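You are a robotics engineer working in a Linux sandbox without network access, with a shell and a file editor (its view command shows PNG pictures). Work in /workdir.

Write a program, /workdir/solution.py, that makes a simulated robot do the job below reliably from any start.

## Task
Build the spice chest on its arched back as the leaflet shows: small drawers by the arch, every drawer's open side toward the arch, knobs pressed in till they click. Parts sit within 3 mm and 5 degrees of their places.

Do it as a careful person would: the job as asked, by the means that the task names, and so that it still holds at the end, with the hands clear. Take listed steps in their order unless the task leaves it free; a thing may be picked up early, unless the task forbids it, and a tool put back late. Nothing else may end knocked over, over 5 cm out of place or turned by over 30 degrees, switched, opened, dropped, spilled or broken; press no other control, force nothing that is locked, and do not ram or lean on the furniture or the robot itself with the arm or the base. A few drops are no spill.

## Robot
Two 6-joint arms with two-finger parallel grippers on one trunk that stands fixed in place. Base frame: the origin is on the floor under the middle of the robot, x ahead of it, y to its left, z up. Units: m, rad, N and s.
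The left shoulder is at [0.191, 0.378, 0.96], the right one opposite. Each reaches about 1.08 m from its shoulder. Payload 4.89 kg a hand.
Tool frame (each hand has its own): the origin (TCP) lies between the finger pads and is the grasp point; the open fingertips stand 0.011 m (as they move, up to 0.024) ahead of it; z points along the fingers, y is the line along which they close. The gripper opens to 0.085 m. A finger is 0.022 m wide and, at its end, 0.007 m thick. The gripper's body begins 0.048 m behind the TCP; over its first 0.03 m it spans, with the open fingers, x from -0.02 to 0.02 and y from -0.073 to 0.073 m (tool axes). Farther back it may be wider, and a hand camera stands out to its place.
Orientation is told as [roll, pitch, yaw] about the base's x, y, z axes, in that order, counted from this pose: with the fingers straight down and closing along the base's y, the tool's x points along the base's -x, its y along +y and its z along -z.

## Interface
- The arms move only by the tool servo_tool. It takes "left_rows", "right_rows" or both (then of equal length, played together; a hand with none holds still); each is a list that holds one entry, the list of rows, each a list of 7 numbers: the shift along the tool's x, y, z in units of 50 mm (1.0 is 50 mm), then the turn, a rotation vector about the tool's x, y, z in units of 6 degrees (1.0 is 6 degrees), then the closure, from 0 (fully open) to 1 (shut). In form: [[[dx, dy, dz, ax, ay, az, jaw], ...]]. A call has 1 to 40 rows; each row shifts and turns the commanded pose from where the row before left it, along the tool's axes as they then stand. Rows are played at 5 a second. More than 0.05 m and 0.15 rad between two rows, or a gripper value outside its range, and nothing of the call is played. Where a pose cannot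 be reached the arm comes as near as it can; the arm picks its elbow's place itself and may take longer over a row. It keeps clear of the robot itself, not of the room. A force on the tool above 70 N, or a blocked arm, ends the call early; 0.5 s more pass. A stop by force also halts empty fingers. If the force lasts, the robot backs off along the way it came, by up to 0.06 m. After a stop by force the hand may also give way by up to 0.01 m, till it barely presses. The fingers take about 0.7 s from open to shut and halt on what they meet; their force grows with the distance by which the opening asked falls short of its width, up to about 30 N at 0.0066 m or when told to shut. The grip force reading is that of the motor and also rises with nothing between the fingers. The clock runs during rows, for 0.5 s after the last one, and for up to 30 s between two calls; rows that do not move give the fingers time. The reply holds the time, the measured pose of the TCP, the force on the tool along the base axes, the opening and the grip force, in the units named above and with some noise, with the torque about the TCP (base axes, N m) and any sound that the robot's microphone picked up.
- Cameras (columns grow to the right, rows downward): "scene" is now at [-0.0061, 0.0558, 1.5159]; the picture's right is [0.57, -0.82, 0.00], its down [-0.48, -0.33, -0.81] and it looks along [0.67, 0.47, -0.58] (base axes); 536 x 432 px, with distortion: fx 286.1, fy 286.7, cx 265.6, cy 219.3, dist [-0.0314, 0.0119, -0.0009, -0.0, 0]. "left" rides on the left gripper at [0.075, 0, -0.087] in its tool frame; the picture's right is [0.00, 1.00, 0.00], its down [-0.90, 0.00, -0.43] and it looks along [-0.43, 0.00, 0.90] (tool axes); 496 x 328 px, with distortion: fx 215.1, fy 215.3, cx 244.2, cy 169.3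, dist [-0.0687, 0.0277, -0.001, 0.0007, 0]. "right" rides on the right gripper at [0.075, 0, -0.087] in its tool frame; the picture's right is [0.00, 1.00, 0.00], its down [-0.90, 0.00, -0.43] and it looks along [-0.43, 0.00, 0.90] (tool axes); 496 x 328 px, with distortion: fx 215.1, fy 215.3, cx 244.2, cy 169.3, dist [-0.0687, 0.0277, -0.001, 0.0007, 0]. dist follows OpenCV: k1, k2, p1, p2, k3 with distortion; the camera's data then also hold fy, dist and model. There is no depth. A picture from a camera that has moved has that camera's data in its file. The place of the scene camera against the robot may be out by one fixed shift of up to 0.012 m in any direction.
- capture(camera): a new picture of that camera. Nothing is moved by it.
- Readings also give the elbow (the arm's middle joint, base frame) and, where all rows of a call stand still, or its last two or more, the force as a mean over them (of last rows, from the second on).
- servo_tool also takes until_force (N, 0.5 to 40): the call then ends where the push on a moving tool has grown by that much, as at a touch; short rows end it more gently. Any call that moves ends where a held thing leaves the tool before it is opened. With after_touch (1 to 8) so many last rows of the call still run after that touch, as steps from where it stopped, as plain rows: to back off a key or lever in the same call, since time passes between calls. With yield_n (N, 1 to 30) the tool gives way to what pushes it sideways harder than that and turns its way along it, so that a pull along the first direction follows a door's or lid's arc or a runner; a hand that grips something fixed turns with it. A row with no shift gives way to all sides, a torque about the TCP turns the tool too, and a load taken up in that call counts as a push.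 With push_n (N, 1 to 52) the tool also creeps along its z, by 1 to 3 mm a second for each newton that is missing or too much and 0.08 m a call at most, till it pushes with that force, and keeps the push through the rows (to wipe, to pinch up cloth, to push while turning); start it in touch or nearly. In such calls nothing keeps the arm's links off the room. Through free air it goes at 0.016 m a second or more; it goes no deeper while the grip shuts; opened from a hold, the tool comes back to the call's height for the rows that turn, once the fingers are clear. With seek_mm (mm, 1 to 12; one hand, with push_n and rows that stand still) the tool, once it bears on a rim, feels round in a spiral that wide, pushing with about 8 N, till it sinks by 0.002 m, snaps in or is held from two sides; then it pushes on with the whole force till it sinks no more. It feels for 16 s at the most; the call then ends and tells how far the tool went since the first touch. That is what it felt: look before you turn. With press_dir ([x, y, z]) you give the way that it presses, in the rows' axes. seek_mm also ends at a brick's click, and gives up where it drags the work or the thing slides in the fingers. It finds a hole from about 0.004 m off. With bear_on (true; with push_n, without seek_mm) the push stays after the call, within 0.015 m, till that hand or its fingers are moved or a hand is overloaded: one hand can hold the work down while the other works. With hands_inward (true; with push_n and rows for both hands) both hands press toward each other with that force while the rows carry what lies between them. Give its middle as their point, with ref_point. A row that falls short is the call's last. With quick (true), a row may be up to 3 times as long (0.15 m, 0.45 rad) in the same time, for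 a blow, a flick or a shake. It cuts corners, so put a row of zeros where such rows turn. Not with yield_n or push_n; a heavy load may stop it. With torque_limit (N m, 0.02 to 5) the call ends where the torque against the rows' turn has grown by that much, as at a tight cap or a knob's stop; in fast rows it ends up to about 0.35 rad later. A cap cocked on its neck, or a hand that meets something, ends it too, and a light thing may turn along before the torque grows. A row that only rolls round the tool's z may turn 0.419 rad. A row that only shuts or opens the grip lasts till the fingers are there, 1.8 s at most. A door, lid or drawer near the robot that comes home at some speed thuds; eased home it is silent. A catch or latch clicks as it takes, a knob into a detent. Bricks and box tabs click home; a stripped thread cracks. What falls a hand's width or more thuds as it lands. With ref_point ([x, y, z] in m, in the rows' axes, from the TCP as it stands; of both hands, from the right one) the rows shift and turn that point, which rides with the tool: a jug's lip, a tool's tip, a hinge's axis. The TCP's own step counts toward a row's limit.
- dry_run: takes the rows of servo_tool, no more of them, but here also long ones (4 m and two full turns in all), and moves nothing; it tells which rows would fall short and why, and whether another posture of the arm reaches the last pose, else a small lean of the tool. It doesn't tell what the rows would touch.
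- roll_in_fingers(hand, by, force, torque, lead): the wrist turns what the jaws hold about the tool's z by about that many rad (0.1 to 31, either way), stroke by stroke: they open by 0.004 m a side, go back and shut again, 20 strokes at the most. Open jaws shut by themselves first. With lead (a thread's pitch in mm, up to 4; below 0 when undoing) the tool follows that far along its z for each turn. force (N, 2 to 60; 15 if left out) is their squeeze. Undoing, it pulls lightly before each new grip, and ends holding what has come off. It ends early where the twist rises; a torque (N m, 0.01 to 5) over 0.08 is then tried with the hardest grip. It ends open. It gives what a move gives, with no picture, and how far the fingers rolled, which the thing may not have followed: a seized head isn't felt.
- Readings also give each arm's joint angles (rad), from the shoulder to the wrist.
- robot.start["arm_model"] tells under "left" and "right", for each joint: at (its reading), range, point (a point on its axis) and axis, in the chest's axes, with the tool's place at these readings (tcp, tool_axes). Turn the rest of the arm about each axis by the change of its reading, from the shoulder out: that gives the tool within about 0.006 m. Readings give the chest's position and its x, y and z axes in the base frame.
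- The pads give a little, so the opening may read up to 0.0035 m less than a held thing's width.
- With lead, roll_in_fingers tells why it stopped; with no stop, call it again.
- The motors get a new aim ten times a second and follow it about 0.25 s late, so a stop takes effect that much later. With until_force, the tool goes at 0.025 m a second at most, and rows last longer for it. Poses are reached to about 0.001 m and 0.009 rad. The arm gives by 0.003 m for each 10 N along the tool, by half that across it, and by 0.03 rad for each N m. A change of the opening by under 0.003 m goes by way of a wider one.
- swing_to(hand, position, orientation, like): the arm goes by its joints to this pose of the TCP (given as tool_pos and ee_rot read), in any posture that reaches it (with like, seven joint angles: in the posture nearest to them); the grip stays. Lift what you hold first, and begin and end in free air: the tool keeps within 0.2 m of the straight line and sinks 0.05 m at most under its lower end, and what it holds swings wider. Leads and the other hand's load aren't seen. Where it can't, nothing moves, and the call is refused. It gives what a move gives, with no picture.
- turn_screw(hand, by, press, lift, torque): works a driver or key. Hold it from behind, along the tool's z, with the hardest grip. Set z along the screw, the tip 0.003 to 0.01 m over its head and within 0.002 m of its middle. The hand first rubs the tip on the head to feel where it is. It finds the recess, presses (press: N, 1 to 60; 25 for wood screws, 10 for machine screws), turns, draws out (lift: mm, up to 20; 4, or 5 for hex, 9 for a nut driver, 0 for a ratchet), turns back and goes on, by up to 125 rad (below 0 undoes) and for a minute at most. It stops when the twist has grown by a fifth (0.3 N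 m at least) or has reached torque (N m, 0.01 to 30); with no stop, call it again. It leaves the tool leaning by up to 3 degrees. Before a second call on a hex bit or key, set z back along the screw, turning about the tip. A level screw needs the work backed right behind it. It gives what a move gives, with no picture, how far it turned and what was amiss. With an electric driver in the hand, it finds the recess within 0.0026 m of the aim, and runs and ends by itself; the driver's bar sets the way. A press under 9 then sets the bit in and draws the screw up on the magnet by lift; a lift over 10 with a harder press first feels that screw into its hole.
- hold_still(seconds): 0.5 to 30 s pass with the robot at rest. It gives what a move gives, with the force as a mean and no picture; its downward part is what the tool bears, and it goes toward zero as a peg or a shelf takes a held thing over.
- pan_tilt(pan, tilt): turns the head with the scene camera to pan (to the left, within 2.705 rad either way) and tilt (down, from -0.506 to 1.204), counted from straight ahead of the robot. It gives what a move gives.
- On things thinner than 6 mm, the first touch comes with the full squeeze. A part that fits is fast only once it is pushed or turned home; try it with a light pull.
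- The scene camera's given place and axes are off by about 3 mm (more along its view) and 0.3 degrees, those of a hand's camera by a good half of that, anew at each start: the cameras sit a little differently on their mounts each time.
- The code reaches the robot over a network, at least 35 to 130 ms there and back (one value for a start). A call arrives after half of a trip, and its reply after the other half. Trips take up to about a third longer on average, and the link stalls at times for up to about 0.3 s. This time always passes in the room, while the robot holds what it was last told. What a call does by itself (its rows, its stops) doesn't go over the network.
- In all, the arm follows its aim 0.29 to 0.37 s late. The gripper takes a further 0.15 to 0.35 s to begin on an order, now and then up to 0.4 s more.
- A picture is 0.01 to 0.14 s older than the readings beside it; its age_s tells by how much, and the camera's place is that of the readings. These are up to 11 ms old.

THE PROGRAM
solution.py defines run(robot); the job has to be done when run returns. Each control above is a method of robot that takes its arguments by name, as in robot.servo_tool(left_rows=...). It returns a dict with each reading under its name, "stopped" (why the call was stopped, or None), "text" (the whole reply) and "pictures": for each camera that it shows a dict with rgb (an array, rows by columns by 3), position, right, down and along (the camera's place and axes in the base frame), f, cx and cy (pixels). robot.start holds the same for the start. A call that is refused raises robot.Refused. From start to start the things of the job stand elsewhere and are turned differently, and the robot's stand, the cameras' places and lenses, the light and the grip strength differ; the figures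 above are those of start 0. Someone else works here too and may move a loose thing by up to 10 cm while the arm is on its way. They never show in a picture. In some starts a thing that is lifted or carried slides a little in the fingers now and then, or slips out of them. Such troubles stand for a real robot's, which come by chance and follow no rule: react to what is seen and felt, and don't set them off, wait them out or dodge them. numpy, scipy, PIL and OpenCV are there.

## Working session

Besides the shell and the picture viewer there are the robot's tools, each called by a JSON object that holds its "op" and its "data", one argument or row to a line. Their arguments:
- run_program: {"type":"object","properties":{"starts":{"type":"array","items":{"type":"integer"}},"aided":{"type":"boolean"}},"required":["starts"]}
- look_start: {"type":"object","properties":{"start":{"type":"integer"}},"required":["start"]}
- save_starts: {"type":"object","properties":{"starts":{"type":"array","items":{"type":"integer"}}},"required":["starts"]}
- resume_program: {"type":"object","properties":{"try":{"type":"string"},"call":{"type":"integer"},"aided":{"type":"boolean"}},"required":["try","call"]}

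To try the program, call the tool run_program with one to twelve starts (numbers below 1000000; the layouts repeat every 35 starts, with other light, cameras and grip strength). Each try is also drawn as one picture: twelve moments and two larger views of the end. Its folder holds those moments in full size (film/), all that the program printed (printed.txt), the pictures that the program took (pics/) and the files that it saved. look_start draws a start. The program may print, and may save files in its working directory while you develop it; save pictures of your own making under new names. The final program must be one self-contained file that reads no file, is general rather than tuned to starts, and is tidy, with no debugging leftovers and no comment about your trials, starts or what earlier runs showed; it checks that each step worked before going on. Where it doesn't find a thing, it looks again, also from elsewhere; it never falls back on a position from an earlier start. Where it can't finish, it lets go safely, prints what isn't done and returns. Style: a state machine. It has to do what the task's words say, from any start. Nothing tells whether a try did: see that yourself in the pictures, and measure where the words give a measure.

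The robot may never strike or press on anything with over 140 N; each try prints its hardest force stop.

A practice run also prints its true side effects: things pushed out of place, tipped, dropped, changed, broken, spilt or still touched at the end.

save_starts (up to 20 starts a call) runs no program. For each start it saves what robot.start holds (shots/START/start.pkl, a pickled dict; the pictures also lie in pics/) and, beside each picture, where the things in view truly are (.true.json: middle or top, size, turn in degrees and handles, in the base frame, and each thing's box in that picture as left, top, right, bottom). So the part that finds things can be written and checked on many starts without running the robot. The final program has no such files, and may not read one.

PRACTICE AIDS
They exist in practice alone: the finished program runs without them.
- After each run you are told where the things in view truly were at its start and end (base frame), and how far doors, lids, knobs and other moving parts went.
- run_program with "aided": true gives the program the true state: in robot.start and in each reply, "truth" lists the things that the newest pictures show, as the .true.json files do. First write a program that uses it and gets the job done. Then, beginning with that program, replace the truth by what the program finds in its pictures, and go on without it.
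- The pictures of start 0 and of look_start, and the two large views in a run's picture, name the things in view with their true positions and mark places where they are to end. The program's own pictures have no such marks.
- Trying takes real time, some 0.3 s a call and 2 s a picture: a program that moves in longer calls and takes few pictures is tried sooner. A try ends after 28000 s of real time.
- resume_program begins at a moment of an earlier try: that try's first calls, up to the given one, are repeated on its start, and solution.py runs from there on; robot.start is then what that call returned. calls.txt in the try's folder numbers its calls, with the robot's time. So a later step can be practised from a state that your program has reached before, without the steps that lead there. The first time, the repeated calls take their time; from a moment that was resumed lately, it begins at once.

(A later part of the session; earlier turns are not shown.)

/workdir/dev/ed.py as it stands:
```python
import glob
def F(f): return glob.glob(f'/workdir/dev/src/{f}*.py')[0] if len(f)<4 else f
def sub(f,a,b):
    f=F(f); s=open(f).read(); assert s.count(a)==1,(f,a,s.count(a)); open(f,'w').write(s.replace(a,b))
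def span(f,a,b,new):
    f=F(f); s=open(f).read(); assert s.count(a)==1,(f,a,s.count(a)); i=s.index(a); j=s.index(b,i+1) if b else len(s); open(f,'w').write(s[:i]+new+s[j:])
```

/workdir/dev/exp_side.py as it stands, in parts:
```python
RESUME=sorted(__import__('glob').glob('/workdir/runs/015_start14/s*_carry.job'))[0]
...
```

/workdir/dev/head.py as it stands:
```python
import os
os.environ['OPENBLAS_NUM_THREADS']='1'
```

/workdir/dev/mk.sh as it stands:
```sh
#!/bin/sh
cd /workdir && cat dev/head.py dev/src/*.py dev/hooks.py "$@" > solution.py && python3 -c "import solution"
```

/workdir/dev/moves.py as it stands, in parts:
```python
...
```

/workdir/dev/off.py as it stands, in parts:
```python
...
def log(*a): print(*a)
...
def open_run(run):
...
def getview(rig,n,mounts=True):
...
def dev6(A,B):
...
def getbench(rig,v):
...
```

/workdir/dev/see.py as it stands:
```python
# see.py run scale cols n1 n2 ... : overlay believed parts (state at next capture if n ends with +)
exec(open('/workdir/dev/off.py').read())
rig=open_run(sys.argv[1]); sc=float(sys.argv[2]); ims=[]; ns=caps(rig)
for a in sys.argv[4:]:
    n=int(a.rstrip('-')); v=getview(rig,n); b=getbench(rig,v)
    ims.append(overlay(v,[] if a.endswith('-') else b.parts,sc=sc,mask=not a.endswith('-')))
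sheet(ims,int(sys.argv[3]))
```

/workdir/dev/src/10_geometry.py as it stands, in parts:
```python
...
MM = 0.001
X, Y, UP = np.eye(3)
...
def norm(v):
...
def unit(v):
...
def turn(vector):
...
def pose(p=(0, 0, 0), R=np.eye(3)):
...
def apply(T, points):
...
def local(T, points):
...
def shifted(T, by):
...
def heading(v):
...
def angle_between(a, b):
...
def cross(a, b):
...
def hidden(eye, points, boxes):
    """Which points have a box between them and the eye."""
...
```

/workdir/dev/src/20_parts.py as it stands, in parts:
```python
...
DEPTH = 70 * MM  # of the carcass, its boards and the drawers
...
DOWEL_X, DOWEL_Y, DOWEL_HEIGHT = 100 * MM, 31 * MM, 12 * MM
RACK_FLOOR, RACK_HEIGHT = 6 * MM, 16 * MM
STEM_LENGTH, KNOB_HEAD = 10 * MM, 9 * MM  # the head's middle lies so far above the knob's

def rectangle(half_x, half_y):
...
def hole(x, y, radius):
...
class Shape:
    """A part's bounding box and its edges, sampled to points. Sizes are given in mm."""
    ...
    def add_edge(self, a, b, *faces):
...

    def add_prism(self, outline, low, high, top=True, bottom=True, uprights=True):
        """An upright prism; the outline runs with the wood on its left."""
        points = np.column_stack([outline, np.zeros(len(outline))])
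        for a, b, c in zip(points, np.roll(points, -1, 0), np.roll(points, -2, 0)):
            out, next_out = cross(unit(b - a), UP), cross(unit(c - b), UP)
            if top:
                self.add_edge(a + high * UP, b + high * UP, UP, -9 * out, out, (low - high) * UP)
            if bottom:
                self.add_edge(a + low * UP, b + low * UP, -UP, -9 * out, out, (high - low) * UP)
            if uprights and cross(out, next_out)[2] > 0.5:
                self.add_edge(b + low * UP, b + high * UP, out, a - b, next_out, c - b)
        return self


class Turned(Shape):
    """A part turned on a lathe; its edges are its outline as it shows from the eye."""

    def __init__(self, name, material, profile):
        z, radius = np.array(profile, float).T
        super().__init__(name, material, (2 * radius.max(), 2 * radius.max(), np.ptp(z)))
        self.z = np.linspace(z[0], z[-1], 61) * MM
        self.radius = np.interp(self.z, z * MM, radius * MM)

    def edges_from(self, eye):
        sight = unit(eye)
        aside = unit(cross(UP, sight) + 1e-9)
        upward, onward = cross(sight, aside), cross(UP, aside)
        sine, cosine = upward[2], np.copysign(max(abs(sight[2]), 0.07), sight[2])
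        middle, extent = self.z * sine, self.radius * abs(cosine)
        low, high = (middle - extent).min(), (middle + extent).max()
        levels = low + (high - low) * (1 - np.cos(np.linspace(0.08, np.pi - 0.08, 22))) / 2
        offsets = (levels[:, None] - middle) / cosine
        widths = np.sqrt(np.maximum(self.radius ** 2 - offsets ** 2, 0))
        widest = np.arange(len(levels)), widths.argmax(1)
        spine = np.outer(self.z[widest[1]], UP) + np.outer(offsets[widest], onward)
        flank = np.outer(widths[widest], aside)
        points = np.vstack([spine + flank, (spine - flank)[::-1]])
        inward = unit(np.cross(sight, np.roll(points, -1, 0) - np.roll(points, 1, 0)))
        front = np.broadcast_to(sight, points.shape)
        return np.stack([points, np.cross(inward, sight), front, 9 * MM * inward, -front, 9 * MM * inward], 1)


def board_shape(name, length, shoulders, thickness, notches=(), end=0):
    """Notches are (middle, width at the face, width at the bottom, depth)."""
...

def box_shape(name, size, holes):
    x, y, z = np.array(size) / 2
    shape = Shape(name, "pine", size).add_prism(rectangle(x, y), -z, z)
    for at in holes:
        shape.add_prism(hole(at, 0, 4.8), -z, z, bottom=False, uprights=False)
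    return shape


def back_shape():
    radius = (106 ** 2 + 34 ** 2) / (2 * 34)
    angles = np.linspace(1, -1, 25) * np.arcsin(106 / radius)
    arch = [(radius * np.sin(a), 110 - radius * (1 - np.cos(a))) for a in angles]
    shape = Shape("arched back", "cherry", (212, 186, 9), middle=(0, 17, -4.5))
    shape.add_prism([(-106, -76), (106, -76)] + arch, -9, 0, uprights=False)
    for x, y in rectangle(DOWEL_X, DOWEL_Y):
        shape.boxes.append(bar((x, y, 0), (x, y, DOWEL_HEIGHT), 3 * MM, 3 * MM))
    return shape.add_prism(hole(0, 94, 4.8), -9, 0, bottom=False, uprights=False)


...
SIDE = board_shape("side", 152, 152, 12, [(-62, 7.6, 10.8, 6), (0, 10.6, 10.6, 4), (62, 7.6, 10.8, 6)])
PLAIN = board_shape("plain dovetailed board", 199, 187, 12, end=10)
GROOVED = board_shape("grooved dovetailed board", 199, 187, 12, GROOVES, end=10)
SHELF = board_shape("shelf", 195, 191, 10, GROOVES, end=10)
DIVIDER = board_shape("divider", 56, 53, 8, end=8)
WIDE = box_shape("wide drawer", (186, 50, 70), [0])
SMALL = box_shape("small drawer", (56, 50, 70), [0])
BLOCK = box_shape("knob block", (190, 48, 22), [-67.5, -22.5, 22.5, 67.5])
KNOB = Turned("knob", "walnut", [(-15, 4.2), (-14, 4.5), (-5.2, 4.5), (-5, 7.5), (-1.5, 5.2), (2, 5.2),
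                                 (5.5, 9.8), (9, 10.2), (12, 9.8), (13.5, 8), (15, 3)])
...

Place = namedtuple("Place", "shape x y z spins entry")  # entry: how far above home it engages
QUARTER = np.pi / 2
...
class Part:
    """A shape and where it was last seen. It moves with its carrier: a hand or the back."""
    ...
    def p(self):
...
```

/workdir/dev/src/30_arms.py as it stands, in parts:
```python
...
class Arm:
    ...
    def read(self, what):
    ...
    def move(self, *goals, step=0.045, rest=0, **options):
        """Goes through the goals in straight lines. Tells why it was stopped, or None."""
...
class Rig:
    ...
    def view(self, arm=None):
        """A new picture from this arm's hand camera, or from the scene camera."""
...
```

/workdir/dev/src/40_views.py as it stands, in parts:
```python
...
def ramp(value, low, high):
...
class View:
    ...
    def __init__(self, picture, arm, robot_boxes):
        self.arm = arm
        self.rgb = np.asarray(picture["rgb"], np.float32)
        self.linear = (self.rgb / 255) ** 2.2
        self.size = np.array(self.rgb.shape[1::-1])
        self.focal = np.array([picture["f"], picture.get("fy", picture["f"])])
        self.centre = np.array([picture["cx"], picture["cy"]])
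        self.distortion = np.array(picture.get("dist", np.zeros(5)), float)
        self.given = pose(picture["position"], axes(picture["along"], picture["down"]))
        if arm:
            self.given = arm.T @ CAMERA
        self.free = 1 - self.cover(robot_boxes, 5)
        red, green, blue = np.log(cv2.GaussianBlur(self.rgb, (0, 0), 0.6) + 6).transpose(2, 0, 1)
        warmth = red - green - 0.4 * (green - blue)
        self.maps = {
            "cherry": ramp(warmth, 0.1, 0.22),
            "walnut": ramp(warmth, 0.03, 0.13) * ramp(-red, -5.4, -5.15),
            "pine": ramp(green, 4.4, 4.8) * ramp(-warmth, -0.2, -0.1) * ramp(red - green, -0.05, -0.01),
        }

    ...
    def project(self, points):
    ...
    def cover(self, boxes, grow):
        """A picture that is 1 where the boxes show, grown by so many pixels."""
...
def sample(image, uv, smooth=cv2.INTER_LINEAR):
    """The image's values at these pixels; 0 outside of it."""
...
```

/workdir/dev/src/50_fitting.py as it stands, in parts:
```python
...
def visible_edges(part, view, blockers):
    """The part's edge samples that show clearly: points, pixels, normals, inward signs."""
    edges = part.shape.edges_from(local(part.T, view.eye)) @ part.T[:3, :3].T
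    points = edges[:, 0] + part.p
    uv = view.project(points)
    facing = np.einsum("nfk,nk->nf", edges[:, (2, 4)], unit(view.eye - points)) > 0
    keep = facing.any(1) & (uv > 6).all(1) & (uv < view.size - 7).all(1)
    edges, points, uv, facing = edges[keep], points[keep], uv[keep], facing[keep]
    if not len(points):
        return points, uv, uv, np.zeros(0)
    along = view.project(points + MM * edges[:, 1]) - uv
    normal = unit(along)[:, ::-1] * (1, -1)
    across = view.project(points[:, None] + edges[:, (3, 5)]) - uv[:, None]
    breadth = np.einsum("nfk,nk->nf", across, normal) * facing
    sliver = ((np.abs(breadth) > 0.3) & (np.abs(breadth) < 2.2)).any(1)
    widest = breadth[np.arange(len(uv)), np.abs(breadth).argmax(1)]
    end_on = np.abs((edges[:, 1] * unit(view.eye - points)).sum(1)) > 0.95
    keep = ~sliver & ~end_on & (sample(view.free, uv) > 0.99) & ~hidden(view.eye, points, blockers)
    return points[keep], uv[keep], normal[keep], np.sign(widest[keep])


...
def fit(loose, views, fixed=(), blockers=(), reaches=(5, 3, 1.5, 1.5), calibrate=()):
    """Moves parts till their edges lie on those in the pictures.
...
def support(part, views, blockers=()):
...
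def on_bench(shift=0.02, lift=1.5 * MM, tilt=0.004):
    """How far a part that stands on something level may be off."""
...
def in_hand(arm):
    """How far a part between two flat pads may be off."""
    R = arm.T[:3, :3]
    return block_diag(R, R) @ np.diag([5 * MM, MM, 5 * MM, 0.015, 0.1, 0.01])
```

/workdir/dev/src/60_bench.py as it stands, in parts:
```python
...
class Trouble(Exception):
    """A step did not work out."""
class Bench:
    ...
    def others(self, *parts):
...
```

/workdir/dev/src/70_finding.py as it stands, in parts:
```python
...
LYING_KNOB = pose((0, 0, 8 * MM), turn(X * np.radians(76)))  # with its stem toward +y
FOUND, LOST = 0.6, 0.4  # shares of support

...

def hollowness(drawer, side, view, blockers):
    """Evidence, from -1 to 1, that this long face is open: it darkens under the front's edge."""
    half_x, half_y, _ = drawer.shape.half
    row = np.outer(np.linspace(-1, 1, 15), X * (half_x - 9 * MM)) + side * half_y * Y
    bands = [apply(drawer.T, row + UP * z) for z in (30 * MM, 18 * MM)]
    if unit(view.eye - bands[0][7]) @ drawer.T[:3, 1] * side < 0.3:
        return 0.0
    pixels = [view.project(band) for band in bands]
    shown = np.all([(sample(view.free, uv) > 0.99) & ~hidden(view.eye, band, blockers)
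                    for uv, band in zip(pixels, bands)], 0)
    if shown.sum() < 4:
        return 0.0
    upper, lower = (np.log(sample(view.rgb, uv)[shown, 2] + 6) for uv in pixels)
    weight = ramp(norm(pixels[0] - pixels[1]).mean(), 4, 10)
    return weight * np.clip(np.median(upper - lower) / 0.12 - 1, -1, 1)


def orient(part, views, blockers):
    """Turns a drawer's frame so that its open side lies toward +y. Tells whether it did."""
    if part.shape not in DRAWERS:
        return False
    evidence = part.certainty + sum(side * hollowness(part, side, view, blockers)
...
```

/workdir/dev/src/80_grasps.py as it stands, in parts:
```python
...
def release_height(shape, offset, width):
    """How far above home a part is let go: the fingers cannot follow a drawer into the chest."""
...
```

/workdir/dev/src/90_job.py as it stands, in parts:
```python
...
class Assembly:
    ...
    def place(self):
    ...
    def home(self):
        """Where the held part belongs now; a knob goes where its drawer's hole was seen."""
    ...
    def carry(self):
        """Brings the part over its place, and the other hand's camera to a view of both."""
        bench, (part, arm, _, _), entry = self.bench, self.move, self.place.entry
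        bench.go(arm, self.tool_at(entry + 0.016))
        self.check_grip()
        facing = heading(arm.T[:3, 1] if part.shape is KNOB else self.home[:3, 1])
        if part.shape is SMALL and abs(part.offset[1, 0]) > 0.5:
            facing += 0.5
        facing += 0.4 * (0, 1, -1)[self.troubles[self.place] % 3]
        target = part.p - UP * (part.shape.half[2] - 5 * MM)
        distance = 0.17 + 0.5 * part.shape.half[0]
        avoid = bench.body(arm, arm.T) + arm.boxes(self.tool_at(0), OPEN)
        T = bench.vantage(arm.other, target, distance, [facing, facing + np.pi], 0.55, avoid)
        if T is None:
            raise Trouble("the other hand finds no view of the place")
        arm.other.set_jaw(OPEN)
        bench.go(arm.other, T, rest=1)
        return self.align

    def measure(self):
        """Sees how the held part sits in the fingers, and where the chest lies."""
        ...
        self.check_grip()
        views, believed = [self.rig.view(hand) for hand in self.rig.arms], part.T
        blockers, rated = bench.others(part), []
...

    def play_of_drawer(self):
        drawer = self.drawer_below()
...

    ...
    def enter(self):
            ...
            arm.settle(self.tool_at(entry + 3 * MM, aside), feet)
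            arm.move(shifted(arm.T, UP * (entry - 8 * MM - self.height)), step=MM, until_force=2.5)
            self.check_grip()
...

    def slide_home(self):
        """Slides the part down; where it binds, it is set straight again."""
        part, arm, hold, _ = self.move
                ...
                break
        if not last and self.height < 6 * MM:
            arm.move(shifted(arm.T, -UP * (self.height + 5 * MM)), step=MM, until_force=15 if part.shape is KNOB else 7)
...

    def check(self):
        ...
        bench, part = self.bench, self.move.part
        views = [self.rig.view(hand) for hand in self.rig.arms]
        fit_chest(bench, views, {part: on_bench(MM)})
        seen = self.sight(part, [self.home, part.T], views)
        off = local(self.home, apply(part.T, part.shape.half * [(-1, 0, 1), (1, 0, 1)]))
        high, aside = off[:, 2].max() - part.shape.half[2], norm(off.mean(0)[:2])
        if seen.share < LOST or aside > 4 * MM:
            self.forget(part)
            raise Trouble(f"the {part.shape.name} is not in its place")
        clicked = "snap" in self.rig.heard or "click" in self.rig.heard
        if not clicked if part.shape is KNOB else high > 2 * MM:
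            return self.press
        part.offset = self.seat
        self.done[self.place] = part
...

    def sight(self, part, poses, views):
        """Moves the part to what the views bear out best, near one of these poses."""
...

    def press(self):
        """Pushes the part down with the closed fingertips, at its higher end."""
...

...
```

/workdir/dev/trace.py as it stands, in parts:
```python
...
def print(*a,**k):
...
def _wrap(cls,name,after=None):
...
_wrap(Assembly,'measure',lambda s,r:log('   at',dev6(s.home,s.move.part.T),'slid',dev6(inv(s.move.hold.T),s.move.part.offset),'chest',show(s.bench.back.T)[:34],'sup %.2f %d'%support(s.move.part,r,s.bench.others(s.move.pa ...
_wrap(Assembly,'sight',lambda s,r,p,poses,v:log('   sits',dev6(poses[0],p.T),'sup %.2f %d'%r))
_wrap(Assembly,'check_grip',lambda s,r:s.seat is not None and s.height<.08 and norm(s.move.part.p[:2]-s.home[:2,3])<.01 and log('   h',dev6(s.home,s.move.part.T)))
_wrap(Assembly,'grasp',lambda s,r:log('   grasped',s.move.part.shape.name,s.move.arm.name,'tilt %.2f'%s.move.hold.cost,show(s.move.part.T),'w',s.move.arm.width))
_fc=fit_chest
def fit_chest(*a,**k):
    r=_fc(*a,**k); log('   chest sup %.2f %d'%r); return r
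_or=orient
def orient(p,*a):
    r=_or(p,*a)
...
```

```bash
cd /workdir; d=$(ls -d runs/016*); echo $d; grep  'RES\|seek_mm\|Error\|!!' $d/log.txt | sed 's/stopped in row/STOP/' | cut -c1-330
```

```text
runs/016_start14
RES f8 [0. 0.] [-0.0 0.0 15.5]mm [0 1 4]mrad -> [0.1 0.1 3.4]mm [2 1 4]mrad
RES f8 [0. 0.] [0.1 0.1 14.5]mm [-0 -0 -2]mrad -> [0.1 0.8 4.1]mm [-2 -0 -2]mrad
RES f8 [0.7 0. ] [0.5 -0.4 14.7]mm [-2 1 0]mrad -> [0.2 0.1 4.9]mm [-2 1 0]mrad
RES f8 [ 0.  -0.7] [0.3 -0.4 14.7]mm [3 -1 1]mrad -> [0.1 0.0 3.7]mm [3 -1 1]mrad
RES f8 [-1.2  0. ] [-0.8 -0.4 15.5]mm [-0 4 -6]mrad -> [-1.5 -0.5 2.4]mm [-2 4 -6]mrad
RES f8 [0.  1.2] [-0.2 1.4 15.3]mm [1 1 -0]mrad -> [0.3 1.1 12.4]mm [-1 1 -0]mrad
RES f8 [1.5 1.5] [1.6 1.4 15.6]mm [-4 4 -1]mrad -> [1.6 1.4 12.2]mm [-4 4 -1]mrad
RES seek [0. 0.] [0.1 -0.0 15.2]mm [-4 3 -1]mrad -> [1.1 0.1 4.3]mm [5 -4 -1]mrad
RES seek [0. 0.] [-0.5 0.2 15.4]mm [-1 0 2]mrad -> [0.2 -0.2 4.9]mm [1 1 3]mrad
  #116 t180.6 r237 Lx3 [0.6569,0.0527,0.8146] [-0.005,0.009,1.538] F[-0.11,-0.11,6.89] w0.012 {'push_n': 8, 'seek_mm': 3}  {'the left tool went since the first touch': [-0.0029, -0.0014, -0.0004]}
RES seek [0.7 0. ] [0.2 0.0 14.3]mm [2 2 -0]mrad -> [2.5 -2.5 -0.6]mm [9 -4 13]mrad
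RES seek [ 0.  -0.7] [-0.0 -1.0 15.7]mm [-1 4 0]mrad -> [-0.6 -1.0 3.2]mm [-1 4 0]mrad
  #131 t215.3 r296 Lx3 [0.653,0.0544,0.8143] [0.0,0.016,1.525] F[-0.27,-0.04,6.99] w0.012 {'push_n': 8, 'seek_mm': 3}  {'the left tool went since the first touch': [-0.0028, -0.0011, -0.0004]}
RES seek [-1.2  0. ] [-0.9 0.4 14.6]mm [-1 1 4]mrad -> [1.2 -2.3 -0.4]mm [2 -6 9]mrad
  #141 t243.4 r347 Lx3 [0.6493,0.0567,0.8141] [-0.001,0.021,1.517] F[-0.32,-0.24,6.89] w0.012 {'push_n': 8, 'seek_mm': 3}  {'the left tool went since the first touch': [-0.0029, -0.0003, -0.0004]}
RES seek [0.  1.2] [0.1 1.2 15.6]mm [-2 -3 -4]mrad -> [0.7 -2.5 -0.1]mm [2 -3 5]mrad
  #151 t260.0 r372 Lx3 [0.6483,0.059,0.8137] [0.004,0.033,1.499] F[-0.41,0.22,5.98] w0.012 {'push_n': 8, 'seek_mm': 3} STOP 3 (left hand): it sank and bears again, or is held from two sides; the commanded pose is now th {'the left tool went since the first touch': [-0.0022, 0.0024, -0.012]}
RES seek [1.5 1.5] [1.4 1.4 15.6]mm [3 -7 -1]mrad -> [0.1 -0.7 -0.1]mm [-3 -10 -2]mrad
!! Not done: 2 x side, 1 x plain dovetailed board, 1 x grooved dovetailed board, 1 x shelf, 2 x divider, 3 x small drawer, 1 x wide drawer, 4 x knob
```

```bash
cd /workdir && awk '/enter knob/{f=1} f' runs/015_start14/log.txt | grep -v 'capture\|chest sup' | head -52 | sed 's/stopped in row/STOP/; s/(right hand): the force on the tool changed by as much as was asked; the commanded pose is n[a-z ]*//' | cut -c1-190
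```

```text
>> enter knob cpu14
  #467 t683.6 r1003 Rx3 [0.8164,0.0151,0.8642] [0.0,-0.153,-0.028] F[0.0,0.8,0.7] w0.0211   
  #468 t684.6 r1004 Rx1 [0.8158,0.0145,0.8639] [0.0,-0.153,-0.028] F[0.4,0.7,-0.9] w0.0211   
  #469 t686.8 r1009 Rx12 [0.8158,0.0155,0.8598] [-0.002,-0.153,-0.028] F[-0.4,0.3,1.1] w0.0211 {'until_force': 2.5} STOP 8 (right hand): the force on the tool changed by as much as was asked
   h [0.4 -0.4 9.0]mm [0 3 -3]mrad
  #470 t688.3 r1012 Rx4 [0.8158,0.0155,0.8644] [0.0,-0.153,-0.028] F[-0.1,0.9,-0.3] w0.0211   
   h [0.4 -0.4 13.6]mm [-0 1 -3]mrad
   at [-0.3 -0.8 11.7]mm [-21 11 -2]mrad slid [-0.6 -0.7 -3.1]mm [120 -49 -0]mrad chest (755.8 46.8 749.1) yaw 178.49 tilt sup 0.52 24
  #473 t689.7 r1015 Rx1 [0.8147,0.0156,0.8655] [-0.002,-0.127,-0.028] F[-0.5,-0.5,0.9] w0.0211   
  #474 t692.7 r1021 Rx11 [0.8155,0.0147,0.8547] [-0.002,-0.127,-0.028] F[0.0,0.4,0.7] w0.0211 {'until_force': 2.5}  
   h [-0.7 0.5 1.8]mm [4 3 -2]mrad
>> slide_home knob cpu15
  #475 t693.9 r1024 Rx2 [0.8156,0.0147,0.8521] [-0.002,-0.127,-0.028] F[1.3,0.4,2.8] w0.0211 {'until_force': 3.5}  
   h [-0.8 0.4 -0.8]mm [4 3 -2]mrad
  #476 t695.6 r1029 Rx5 [0.8157,0.0152,0.8511] [0.0,-0.127,-0.028] F[-0.6,-0.2,8.7] w0.0211 {'until_force': 15}  
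  #477 t698.0 r1034 Rx2 [0.8155,0.0152,0.8516] [-0.002,-0.126,-0.028] F[-0.19,0.05,0.32] w0.0333   
  #478 t699.8 r1036 Rx5 [0.8127,0.0144,0.8939] [-0.002,-0.126,-0.028] F[-0.2,-0.8,0.0] w0.0333   
>> check knob cpu15
   sits [-0.2 0.3 -0.2]mm [-1 0 -0]mrad sup 0.61 71
>> press knob cpu15
  #481 t701.9 r1039 Rx2 [0.8127,0.0145,0.8938] [-0.002,-0.126,-0.028] F[-0.04,-0.22,0.0] w0.0   
  #482 t703.7 r1041 Rx5 [0.8199,0.0158,0.878] [0.002,0.0,0.52] F[0.4,0.4,-0.4] w0.0   
  #483 t707.0 r1046 Rx13 [0.8214,0.0148,0.8628] [0.002,-0.005,0.52] F[-2.5,0.0,18.9] w0.0 {'until_force': 25}  {'heard': 'snap'}
  #484 t708.2 r1049 Rx2 [0.8199,0.0148,0.8661] [0.002,0.0,0.52] F[-0.5,0.8,0.0] w0.0   
  #485 t709.8 r1050 Rx4 [0.82,0.0145,0.9026] [-0.002,0.0,0.52] F[-0.4,0.0,-0.9] w0.0499   
>> check knob cpu15
   sits [-0.4 0.1 1.0]mm [2 -0 -0]mrad sup 0.75 72
>> choose knob cpu15
>> pick knob cpu15
  #488 t712.9 r1055 Rx10 [0.9287,-0.3317,0.8354] [-0.002,-0.002,0.057] F[0.4,0.6,0.3] w0.0499   
  #490 t714.4 r1057 Rx3 [0.9299,-0.3295,0.8016] [-0.002,-0.002,0.057] F[-0.4,0.3,-0.5] w0.0389   
  #491 t716.1 r1059 Rx5 [0.9297,-0.3293,0.7807] [-0.002,0.007,0.058] F[-0.2,-0.2,0.3] w0.0389 {'until_force': 8}  
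  #492 t717.9 r1060 Rx2 [0.9297,-0.3292,0.7808] [-0.002,0.007,0.058] F[-0.16,-0.03,0.24] w0.0208   
   grasped knob right tilt 0.00 (929.2 -329.3 754.5) yaw 70.82 tilt 0.11 w 0.0208
  #493 t719.5 r1062 Rx4 [0.9306,-0.3291,0.8067] [-0.002,0.007,0.058] F[0.6,0.1,0.6] w0.0208   
>> carry knob cpu15
  #494 t723.8 r1067 Rx18 [0.6887,0.0183,0.8782] [0.005,0.011,-0.021] F[0.6,0.1,-0.4] w0.0208   
   h [-0.1 2.2 27.7]mm [5 -2 2]mrad
  #495 t726.4 r1070 Lx9 [0.7344,0.1012,0.9385] [-0.003,-0.928,-2.091] F[0.4,0.2,-0.5] w0.0849   
>> align knob cpu15
   h [-0.2 2.1 27.8]mm [5 -2 2]mrad
   at [-0.4 3.3 30.1]mm [15 0 1]mrad slid [-0.3 1.9 1.8]mm [3 0 -0]mrad chest (755.8 46.9 749.0) yaw 178.73 tilt sup 0.82 14
>> enter knob cpu16
  #498 t728.2 r1073 Rx3 [0.6928,0.0165,0.8609] [-0.003,-0.007,-0.021] F[0.1,0.6,0.2] w0.0208   
  #499 t729.2 r1074 Rx1 [0.6915,0.0177,0.8605] [-0.003,-0.007,-0.021] F[0.5,0.0,-0.1] w0.0208   
  #500 t730.7 r1076 Rx11 [0.6909,0.0175,0.8589] [-0.003,-0.007,-0.021] F[-0.8,0.4,0.4] w0.0208 {'until_force': 2.5} STOP 5 (right hand): the force on the tool changed by as much as was asked
   h [-0.1 0.5 10.7]mm [-5 1 1]mrad
  #501 t732.1 r1077 Rx3 [0.6909,0.0174,0.8621] [-0.003,-0.007,-0.021] F[-0.6,0.4,0.1] w0.0208   
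   h [-0.2 0.5 13.9]mm [-5 1 1]mrad
   at [-0.5 1.3 15.1]mm [-0 0 3]mrad slid [-0.6 2.6 3.1]mm [8 -0 -0]mrad chest (755.8 47.0 749.0) yaw 178.63 tilt sup 0.81 14
  #504 t733.4 r1080 Rx1 [0.6919,0.0172,0.8599] [-0.004,-0.007,-0.03] F[0.9,0.1,0.2] w0.0208   
  #505 t736.7 r1087 Rx11 [0.6914,0.0173,0.8509] [-0.004,-0.007,-0.03] F[0.3,-0.6,0.6] w0.0208 {'until_force': 2.5} STOP 11 (right hand): the force on the tool changed by as much as was asked
```

```bash
cd /workdir && python3 - <<'E'
exec(open('dev/ed.py').read())
span('20','    def add_prism(','class Turned','''    def add_prism(self, outline, low, high, top=True, bottom=True, uprights=True):
        """An upright prism; the outline runs with the wood on its left."""
        points = np.column_stack([outline, np.zeros(len(outline))])
        for a, b, c in zip(points, np.roll(points, -1, 0), np.roll(points, -2, 0)):
            out, next_out = cross(unit(b - a), UP), cross(unit(c - b), UP)
            if top:
                self.add_edge(a + high * UP, b + high * UP, UP, -9 * out, out, (low - high) * UP)
            if bottom:
                self.add_edge(a + low * UP, b + low * UP, -UP, -9 * out, out, (high - low) * UP)
            if uprights and cross(out, next_out)[2] > 0.5:
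                self.add_edge(b + low * UP, b + high * UP, out, a - b, next_out, c - b)
        return self

    def add_bevel(self, end):
        """The upper (+1) or lower (-1) end of a box that is bevelled all round there."""
        half = self.half / MM
        points = np.column_stack([rectangle(*half[:2]), np.full(4, end * (half[2] - BEVEL_HEIGHT))])
        for a, b in zip(points, np.roll(points, -1, 0)):
            out = cross(unit(b - a), UP)
            slope = end * BEVEL_HEIGHT * UP - BEVEL_WIDTH * out
            normal = unit(BEVEL_HEIGHT * out + end * BEVEL_WIDTH * UP)
            self.add_edge(a, b, out, -9 * end * UP, normal, 3 * slope)
            self.add_edge(a + slope, b + slope, normal, -3 * slope, end * UP, -9 * out)
        return self


''')
sub('20','''STEM_LENGTH, KNOB_HEAD''','''BEVEL_HEIGHT, BEVEL_WIDTH = 4, 1.5  # mm
STEM_LENGTH, KNOB_HEAD''')
span('20','def box_shape(','def back_shape','''def box_shape(name, size, holes, bevel=0):
    x, y, z = np.array(size) / 2
    shape = Shape(name, "pine", size).add_prism(rectangle(x, y), bevel - z, z, bottom=not bevel)
    for at in holes:
        shape.add_prism(hole(at, 0, 4.8), -z, z, bottom=False, uprights=False)
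    return shape.add_bevel(-1) if bevel else shape


''')
sub('20','''DIVIDER = board_shape("divider", 56, 53, 8, end=8)
WIDE = box_shape("wide drawer", (186, 50, 70), [0])
SMALL = box_shape("small drawer", (56, 50, 70), [0])
''','''DIVIDER = Shape("divider", "cherry", (56, 8, 70)).add_prism(rectangle(28, 4), -31, 31, top=False, bottom=False)
DIVIDER.add_bevel(1).add_bevel(-1)
WIDE = box_shape("wide drawer", (186, 50, 70), [0], BEVEL_HEIGHT)
SMALL = box_shape("small drawer", (56, 50, 70), [0], BEVEL_HEIGHT)
''')
span('20','Place = namedtuple','KIT = ','''# entry: how far above home the part engages; touch: the push (N) that it takes without turning in the fingers
Place = namedtuple("Place", "shape x y z spins entry touch")
QUARTER = np.pi / 2
DRAWER_PLACES = [Place(SMALL, x * 65.33 * MM, 30.5 * MM, DEPTH / 2, (0,), DEPTH, 4) for x in (-1, 1, 0)]
DRAWER_PLACES.append(Place(WIDE, 0, -30.5 * MM, DEPTH / 2, (0,), DEPTH, 2.5))
LEAFLET = [Place(SIDE, DOWEL_X, 0, DEPTH / 2, (QUARTER,), DOWEL_HEIGHT, 8),
           Place(SIDE, -DOWEL_X, 0, DEPTH / 2, (-QUARTER,), DOWEL_HEIGHT, 8),
           Place(PLAIN, 0, -62 * MM, DEPTH / 2, (0, np.pi), DEPTH, 2.5),
           Place(GROOVED, 0, 62 * MM, DEPTH / 2, (np.pi,), DEPTH, 2.5),
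           Place(SHELF, 0, 0, DEPTH / 2, (0,), DEPTH, 2.5),
           *(Place(DIVIDER, x * 32.67 * MM, 30.5 * MM, DEPTH / 2, (QUARTER, -QUARTER), DEPTH, 4) for x in (-1, 1)),
           *DRAWER_PLACES,
           *(Place(KNOB, drawer.x, drawer.y, DEPTH + KNOB.half[2] - STEM_LENGTH,
                   tuple(np.arange(16) * np.pi / 8), STEM_LENGTH, 4) for drawer in DRAWER_PLACES)]
''')
sub('40','self.cover(robot_boxes, 5)','self.cover(robot_boxes, 3)')
sub('50','''    keep = facing.any(1) & (uv > 6).all(1) & (uv < view.size - 7).all(1)
''','''    faint = facing.all(1) & ((edges[:, 2] * edges[:, 4]).sum(1) > 0.8)
    keep = facing.any(1) & ~faint & (uv > 6).all(1) & (uv < view.size - 7).all(1)
''')
sub('50','np.diag([5 * MM, MM, 5 * MM, 0.015, 0.1, 0.01])','np.diag([3 * MM, 0.4 * MM, 3 * MM, 0.01, 0.05, 0.008])')
span('70','def hollowness','def orient','''def hollowness(drawer, side, view, blockers):
    """Evidence, from -1 to 1, that this long face is open: it is much darker within than at its rim."""
    half_x, half_y, _ = drawer.shape.half
    ticks = np.linspace(-1, 1, 9)
    rim = [(x * (half_x - 2 * MM), z * 25 * MM) for x in (-1, 1) for z in ticks]
    rim += [(x * (half_x - 3 * MM), 30 * MM) for x in ticks]
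    within = [(x * (half_x - 9 * MM), z * MM) for x in ticks for z in (0, 9, 18)]
    levels = []
    for spots, percentile in ((rim, 60), (within, 30)):
        points = apply(drawer.T, [(x, side * half_y, z) for x, z in spots])
        uv = view.project(points)
        shown = (sample(view.free, uv) > 0.99) & ~hidden(view.eye, points, blockers)
        if shown.sum() < 8:
            return 0.0
        levels.append(np.percentile(np.log(sample(view.rgb, uv)[shown, 1] + 6), percentile))
    sight = local(drawer.T, view.eye)
    weight = ramp(side * unit(sight)[1], 0.3, 0.7) * ramp(-norm(sight), -0.45, -0.25)
    return weight * np.clip((levels[0] - levels[1] - 0.25) / 0.15, -1, 1)


''')
sub('70','''def fit_chest(''','''def best_fit(part, poses, spread, views, blockers, reaches):
    """Fits the part from each of these poses; the first is kept unless another is clearly better."""
    best = None
    for T in poses:
        trial = Part(part.shape, T)
        fit({trial: spread}, views, blockers=blockers, reaches=reaches)
        seen = support(trial, views, blockers)
        if best is None or seen.score > best[0]:
            best = seen.score + 8 * (best is None), seen, trial.T
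        if best[1].share > SURE:
            break
    return best[1:]


def fit_chest(''')
sub('70','FOUND, LOST = 0.6, 0.4','SURE, FOUND, LOST = 0.75, 0.6, 0.4')
span('90','        facing = heading(arm.T','        target = part.p - UP','''        facing = heading(arm.T[:3, 1] if part.shape is KNOB else self.home[:3, 1])
        askew = 0.8 if part.shape is KNOB else 0.5 * (part.shape is SMALL and abs(part.offset[1, 0]) > 0.5)
        askew += 0.3 * (0, 1, -1)[self.troubles[self.place] % 3]
        azimuths = [facing + side + sign * askew for side in (0, np.pi) for sign in (1, -1)]
''')
sub('90','[facing, facing + np.pi], 0.55, avoid)','azimuths, 0.35 if part.shape is KNOB else 0.55, avoid)')
span('90','        views, believed = ','    def play_of_drawer','''        views = [self.rig.view(hand) for hand in self.rig.arms]
        slides = itertools.product((0, -0.012, 0.012), (0, 0.01), (0, -0.18, 0.18))
        poses = [arm.T @ pose((x, 0, z), turn(Y * pitch)) @ part.offset for x, z, pitch in slides]
        seen, T = best_fit(part, poses, in_hand(arm), views, bench.others(part), (8, 4, 2))
        if seen.share < LOST:
            raise Trouble(f"the {part.shape.name} is not to be seen in the fingers")
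        part.T = T
        if fit_chest(bench, views, {part: in_hand(arm), **self.play_of_drawer()}).share < LOST:
            raise Trouble("the chest is not where it was")
        return views

''')
sub('90','step=MM, until_force=2.5)','step=MM, until_force=self.place.touch)')
span('90','''        """Slides the part down; where''','        if not last and self.height','''        """Slides the part down as far as it goes with a light push, and lets go of it."""
        part, arm, hold, _ = self.move
        last = release_height(part.shape, part.offset, hold.width)
        for more in (1, 2.5):
            end = last if last else -2 * MM
            arm.move(shifted(arm.T, UP * (end - self.height)), step=0.002, until_force=self.place.touch + more)
            if self.height < last + 5 * MM:
                break
''')
span('90','    def sight(','    def press(','')
sub('90','''        seen = self.sight(part, [self.home, part.T], views)
''','''        seen, part.T = best_fit(part, [self.home, part.T], on_bench(MM, 2 * MM, 0.015), views, bench.others(part),
                                (4, 2, 1.5))
''')
sub('/workdir/dev/trace.py',"_wrap(Assembly,'sight',lambda s,r,p,poses,v:log('   sits',dev6(poses[0],p.T),'sup %.2f %d'%r))\n","""_bf=best_fit
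def best_fit(p,poses,*a,**k):
    r=_bf(p,poses,*a,**k)
    if not isinstance(p.carrier,Arm): log('   sits',dev6(poses[0],r[1]),'sup %.2f %d'%r[0])
    return r
""")
E
cat > dev/ev_measure.py <<'E'
exec(open('/workdir/dev/off.py').read())
for run in sys.argv[1:]:
    rig=open_run(run); L=open(rig.dir+'/log.txt').read().split('\n'); seen=set()
    for i,l in enumerate(L):
        if l.startswith('>> pick'): fresh=True
        if l.startswith('>> align') and fresh:
            fresh=False
            n=int(L[i+1].split()[0][1:]) if 'capture' in L[i+1] else int(L[i+2].split()[0][1:])
            vs=[getview(rig,n),getview(rig,n+1)]; b=getbench(rig,vs[0]); p=[q for q in b.parts if q.carrier in rig.arms][0]; arm=p.carrier
            tr=min((t for v in vs for t in v.d['truth']),key=lambda t:norm(t['centre']-p.p)); p0=p.p
            s,p.T=best_fit(p,[p.T],in_hand(arm),vs,b.others(p),(8,4,2)); fit_chest(b,vs,{p:in_hand(arm)})
            print(run[4:],n,p.shape.name[:8],'prior',(p0-tr['centre'])*1e3,'err',(p.p-tr['centre'])*1e3,'tilt %.1f/%d'%(np.degrees(angle_between(p.T[:3,2],UP)),tr['tilt']),'sup %.2f %d'%support(p,vs,b.others(p)))
E
python3 dev/ev_measure.py 015_start14 015_start3
```

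```text
start14 60 side prior [ 0.08  0.11 -0.34] err [-0.13  0.22 -0.13] tilt 0.5/1 sup 0.93 144
start14 184 side prior [0.42 0.51 0.3 ] err [0.27 0.69 0.46] tilt 0.4/0 sup 0.97 261
start14 256 plain do prior [-1.42 -0.    0.47] err [-0.59 -0.28  0.48] tilt 0.8/0 sup 0.82 240
start14 277 grooved  prior [ 0.63 -0.04 -1.42] err [ 0.27 -0.24  0.24] tilt 0.4/0 sup 0.84 159
start14 298 shelf prior [ 0.02 -0.34 -0.34] err [-0.13 -0.35 -0.33] tilt 0.3/0 sup 0.91 224
start14 330 divider prior [ 0.17  0.18 -0.56] err [-0.04 -0.39  0.43] tilt 0.3/0 sup 0.93 104
start14 353 divider prior [0.01 0.17 0.95] err [-0.11 -0.01  0.81] tilt 0.0/0 sup 0.95 107
start14 372 small dr prior [ 0.41 -0.34 -1.08] err [ 0.51 -0.38 -0.75] tilt 0.7/0 sup 0.84 193
start14 395 small dr prior [ 1.13  0.39 -1.45] err [ 0.41  0.36 -0.38] tilt 0.4/1 sup 0.87 190
start14 416 small dr prior [-0.59  1.25 -1.7 ] err [-0.38 -0.08  0.08] tilt 0.3/0 sup 0.76 206
start14 435 wide dra prior [ 0.19 -0.   -0.57] err [ 0.1   0.15 -0.57] tilt 0.5/1 sup 0.80 182
start14 465 knob prior [ 0.61 -0.25  0.15] err [ 0.28 -0.29  0.78] tilt 1.1/0 sup 0.80 33
start14 496 knob prior [ 1.07 -0.66 -1.02] err [-0.38 -0.34  0.79] tilt 1.3/2 sup 0.78 23
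start3 105 side prior [ 0.32  0.24 -0.55] err [ 0.61  0.18 -0.58] tilt 0.3/0 sup 0.98 227
start3 125 side prior [-0.38  0.43 -0.67] err [-0.29  0.39 -0.43] tilt 0.3/0 sup 0.98 170
start3 213 plain do prior [ 0.59  0.3  -2.06] err [-0.38  0.64 -0.33] tilt 0.3/0 sup 0.82 238
start3 236 grooved  prior [ 1.49  0.26 -1.94] err [-0.06  0.62 -0.66] tilt 0.2/0 sup 0.84 194
start3 267 shelf prior [ 0.38  0.24 -0.8 ] err [-0.05  0.25  0.1 ] tilt 0.6/0 sup 0.95 174
start3 286 divider prior [-0.39  0.22 -0.04] err [-0.49  0.47 -0.23] tilt 0.5/0 sup 0.95 118
start3 312 divider prior [ 0.12  0.15 -0.04] err [-0.13  0.17 -0.67] tilt 0.2/0 sup 0.93 100
start3 332 small dr prior [-0.08 -0.56 -1.56] err [ 0.22 -0.98 -1.81] tilt 0.5/0 sup 0.86 204
start3 354 small dr prior [-0.47 -0.07 -1.96] err [ 0.16 -0.12 -0.52] tilt 0.7/0 sup 0.70 149
start3 374 small dr prior [-0.31  0.42 -0.29] err [-0.65  0.24 -0.55] tilt 0.3/0 sup 0.74 163
start3 399 small dr prior [-0.09  0.16 -0.47] err [-0.31 -0.02 -0.94] tilt 0.2/0 sup 0.84 94
```

```bash
cd /workdir
cat > dev/opt.py <<'E'
TROUBLES_PER_PART=2
E
dev/mk.sh dev/trace.py dev/opt.py
```

```text
(no output)
```

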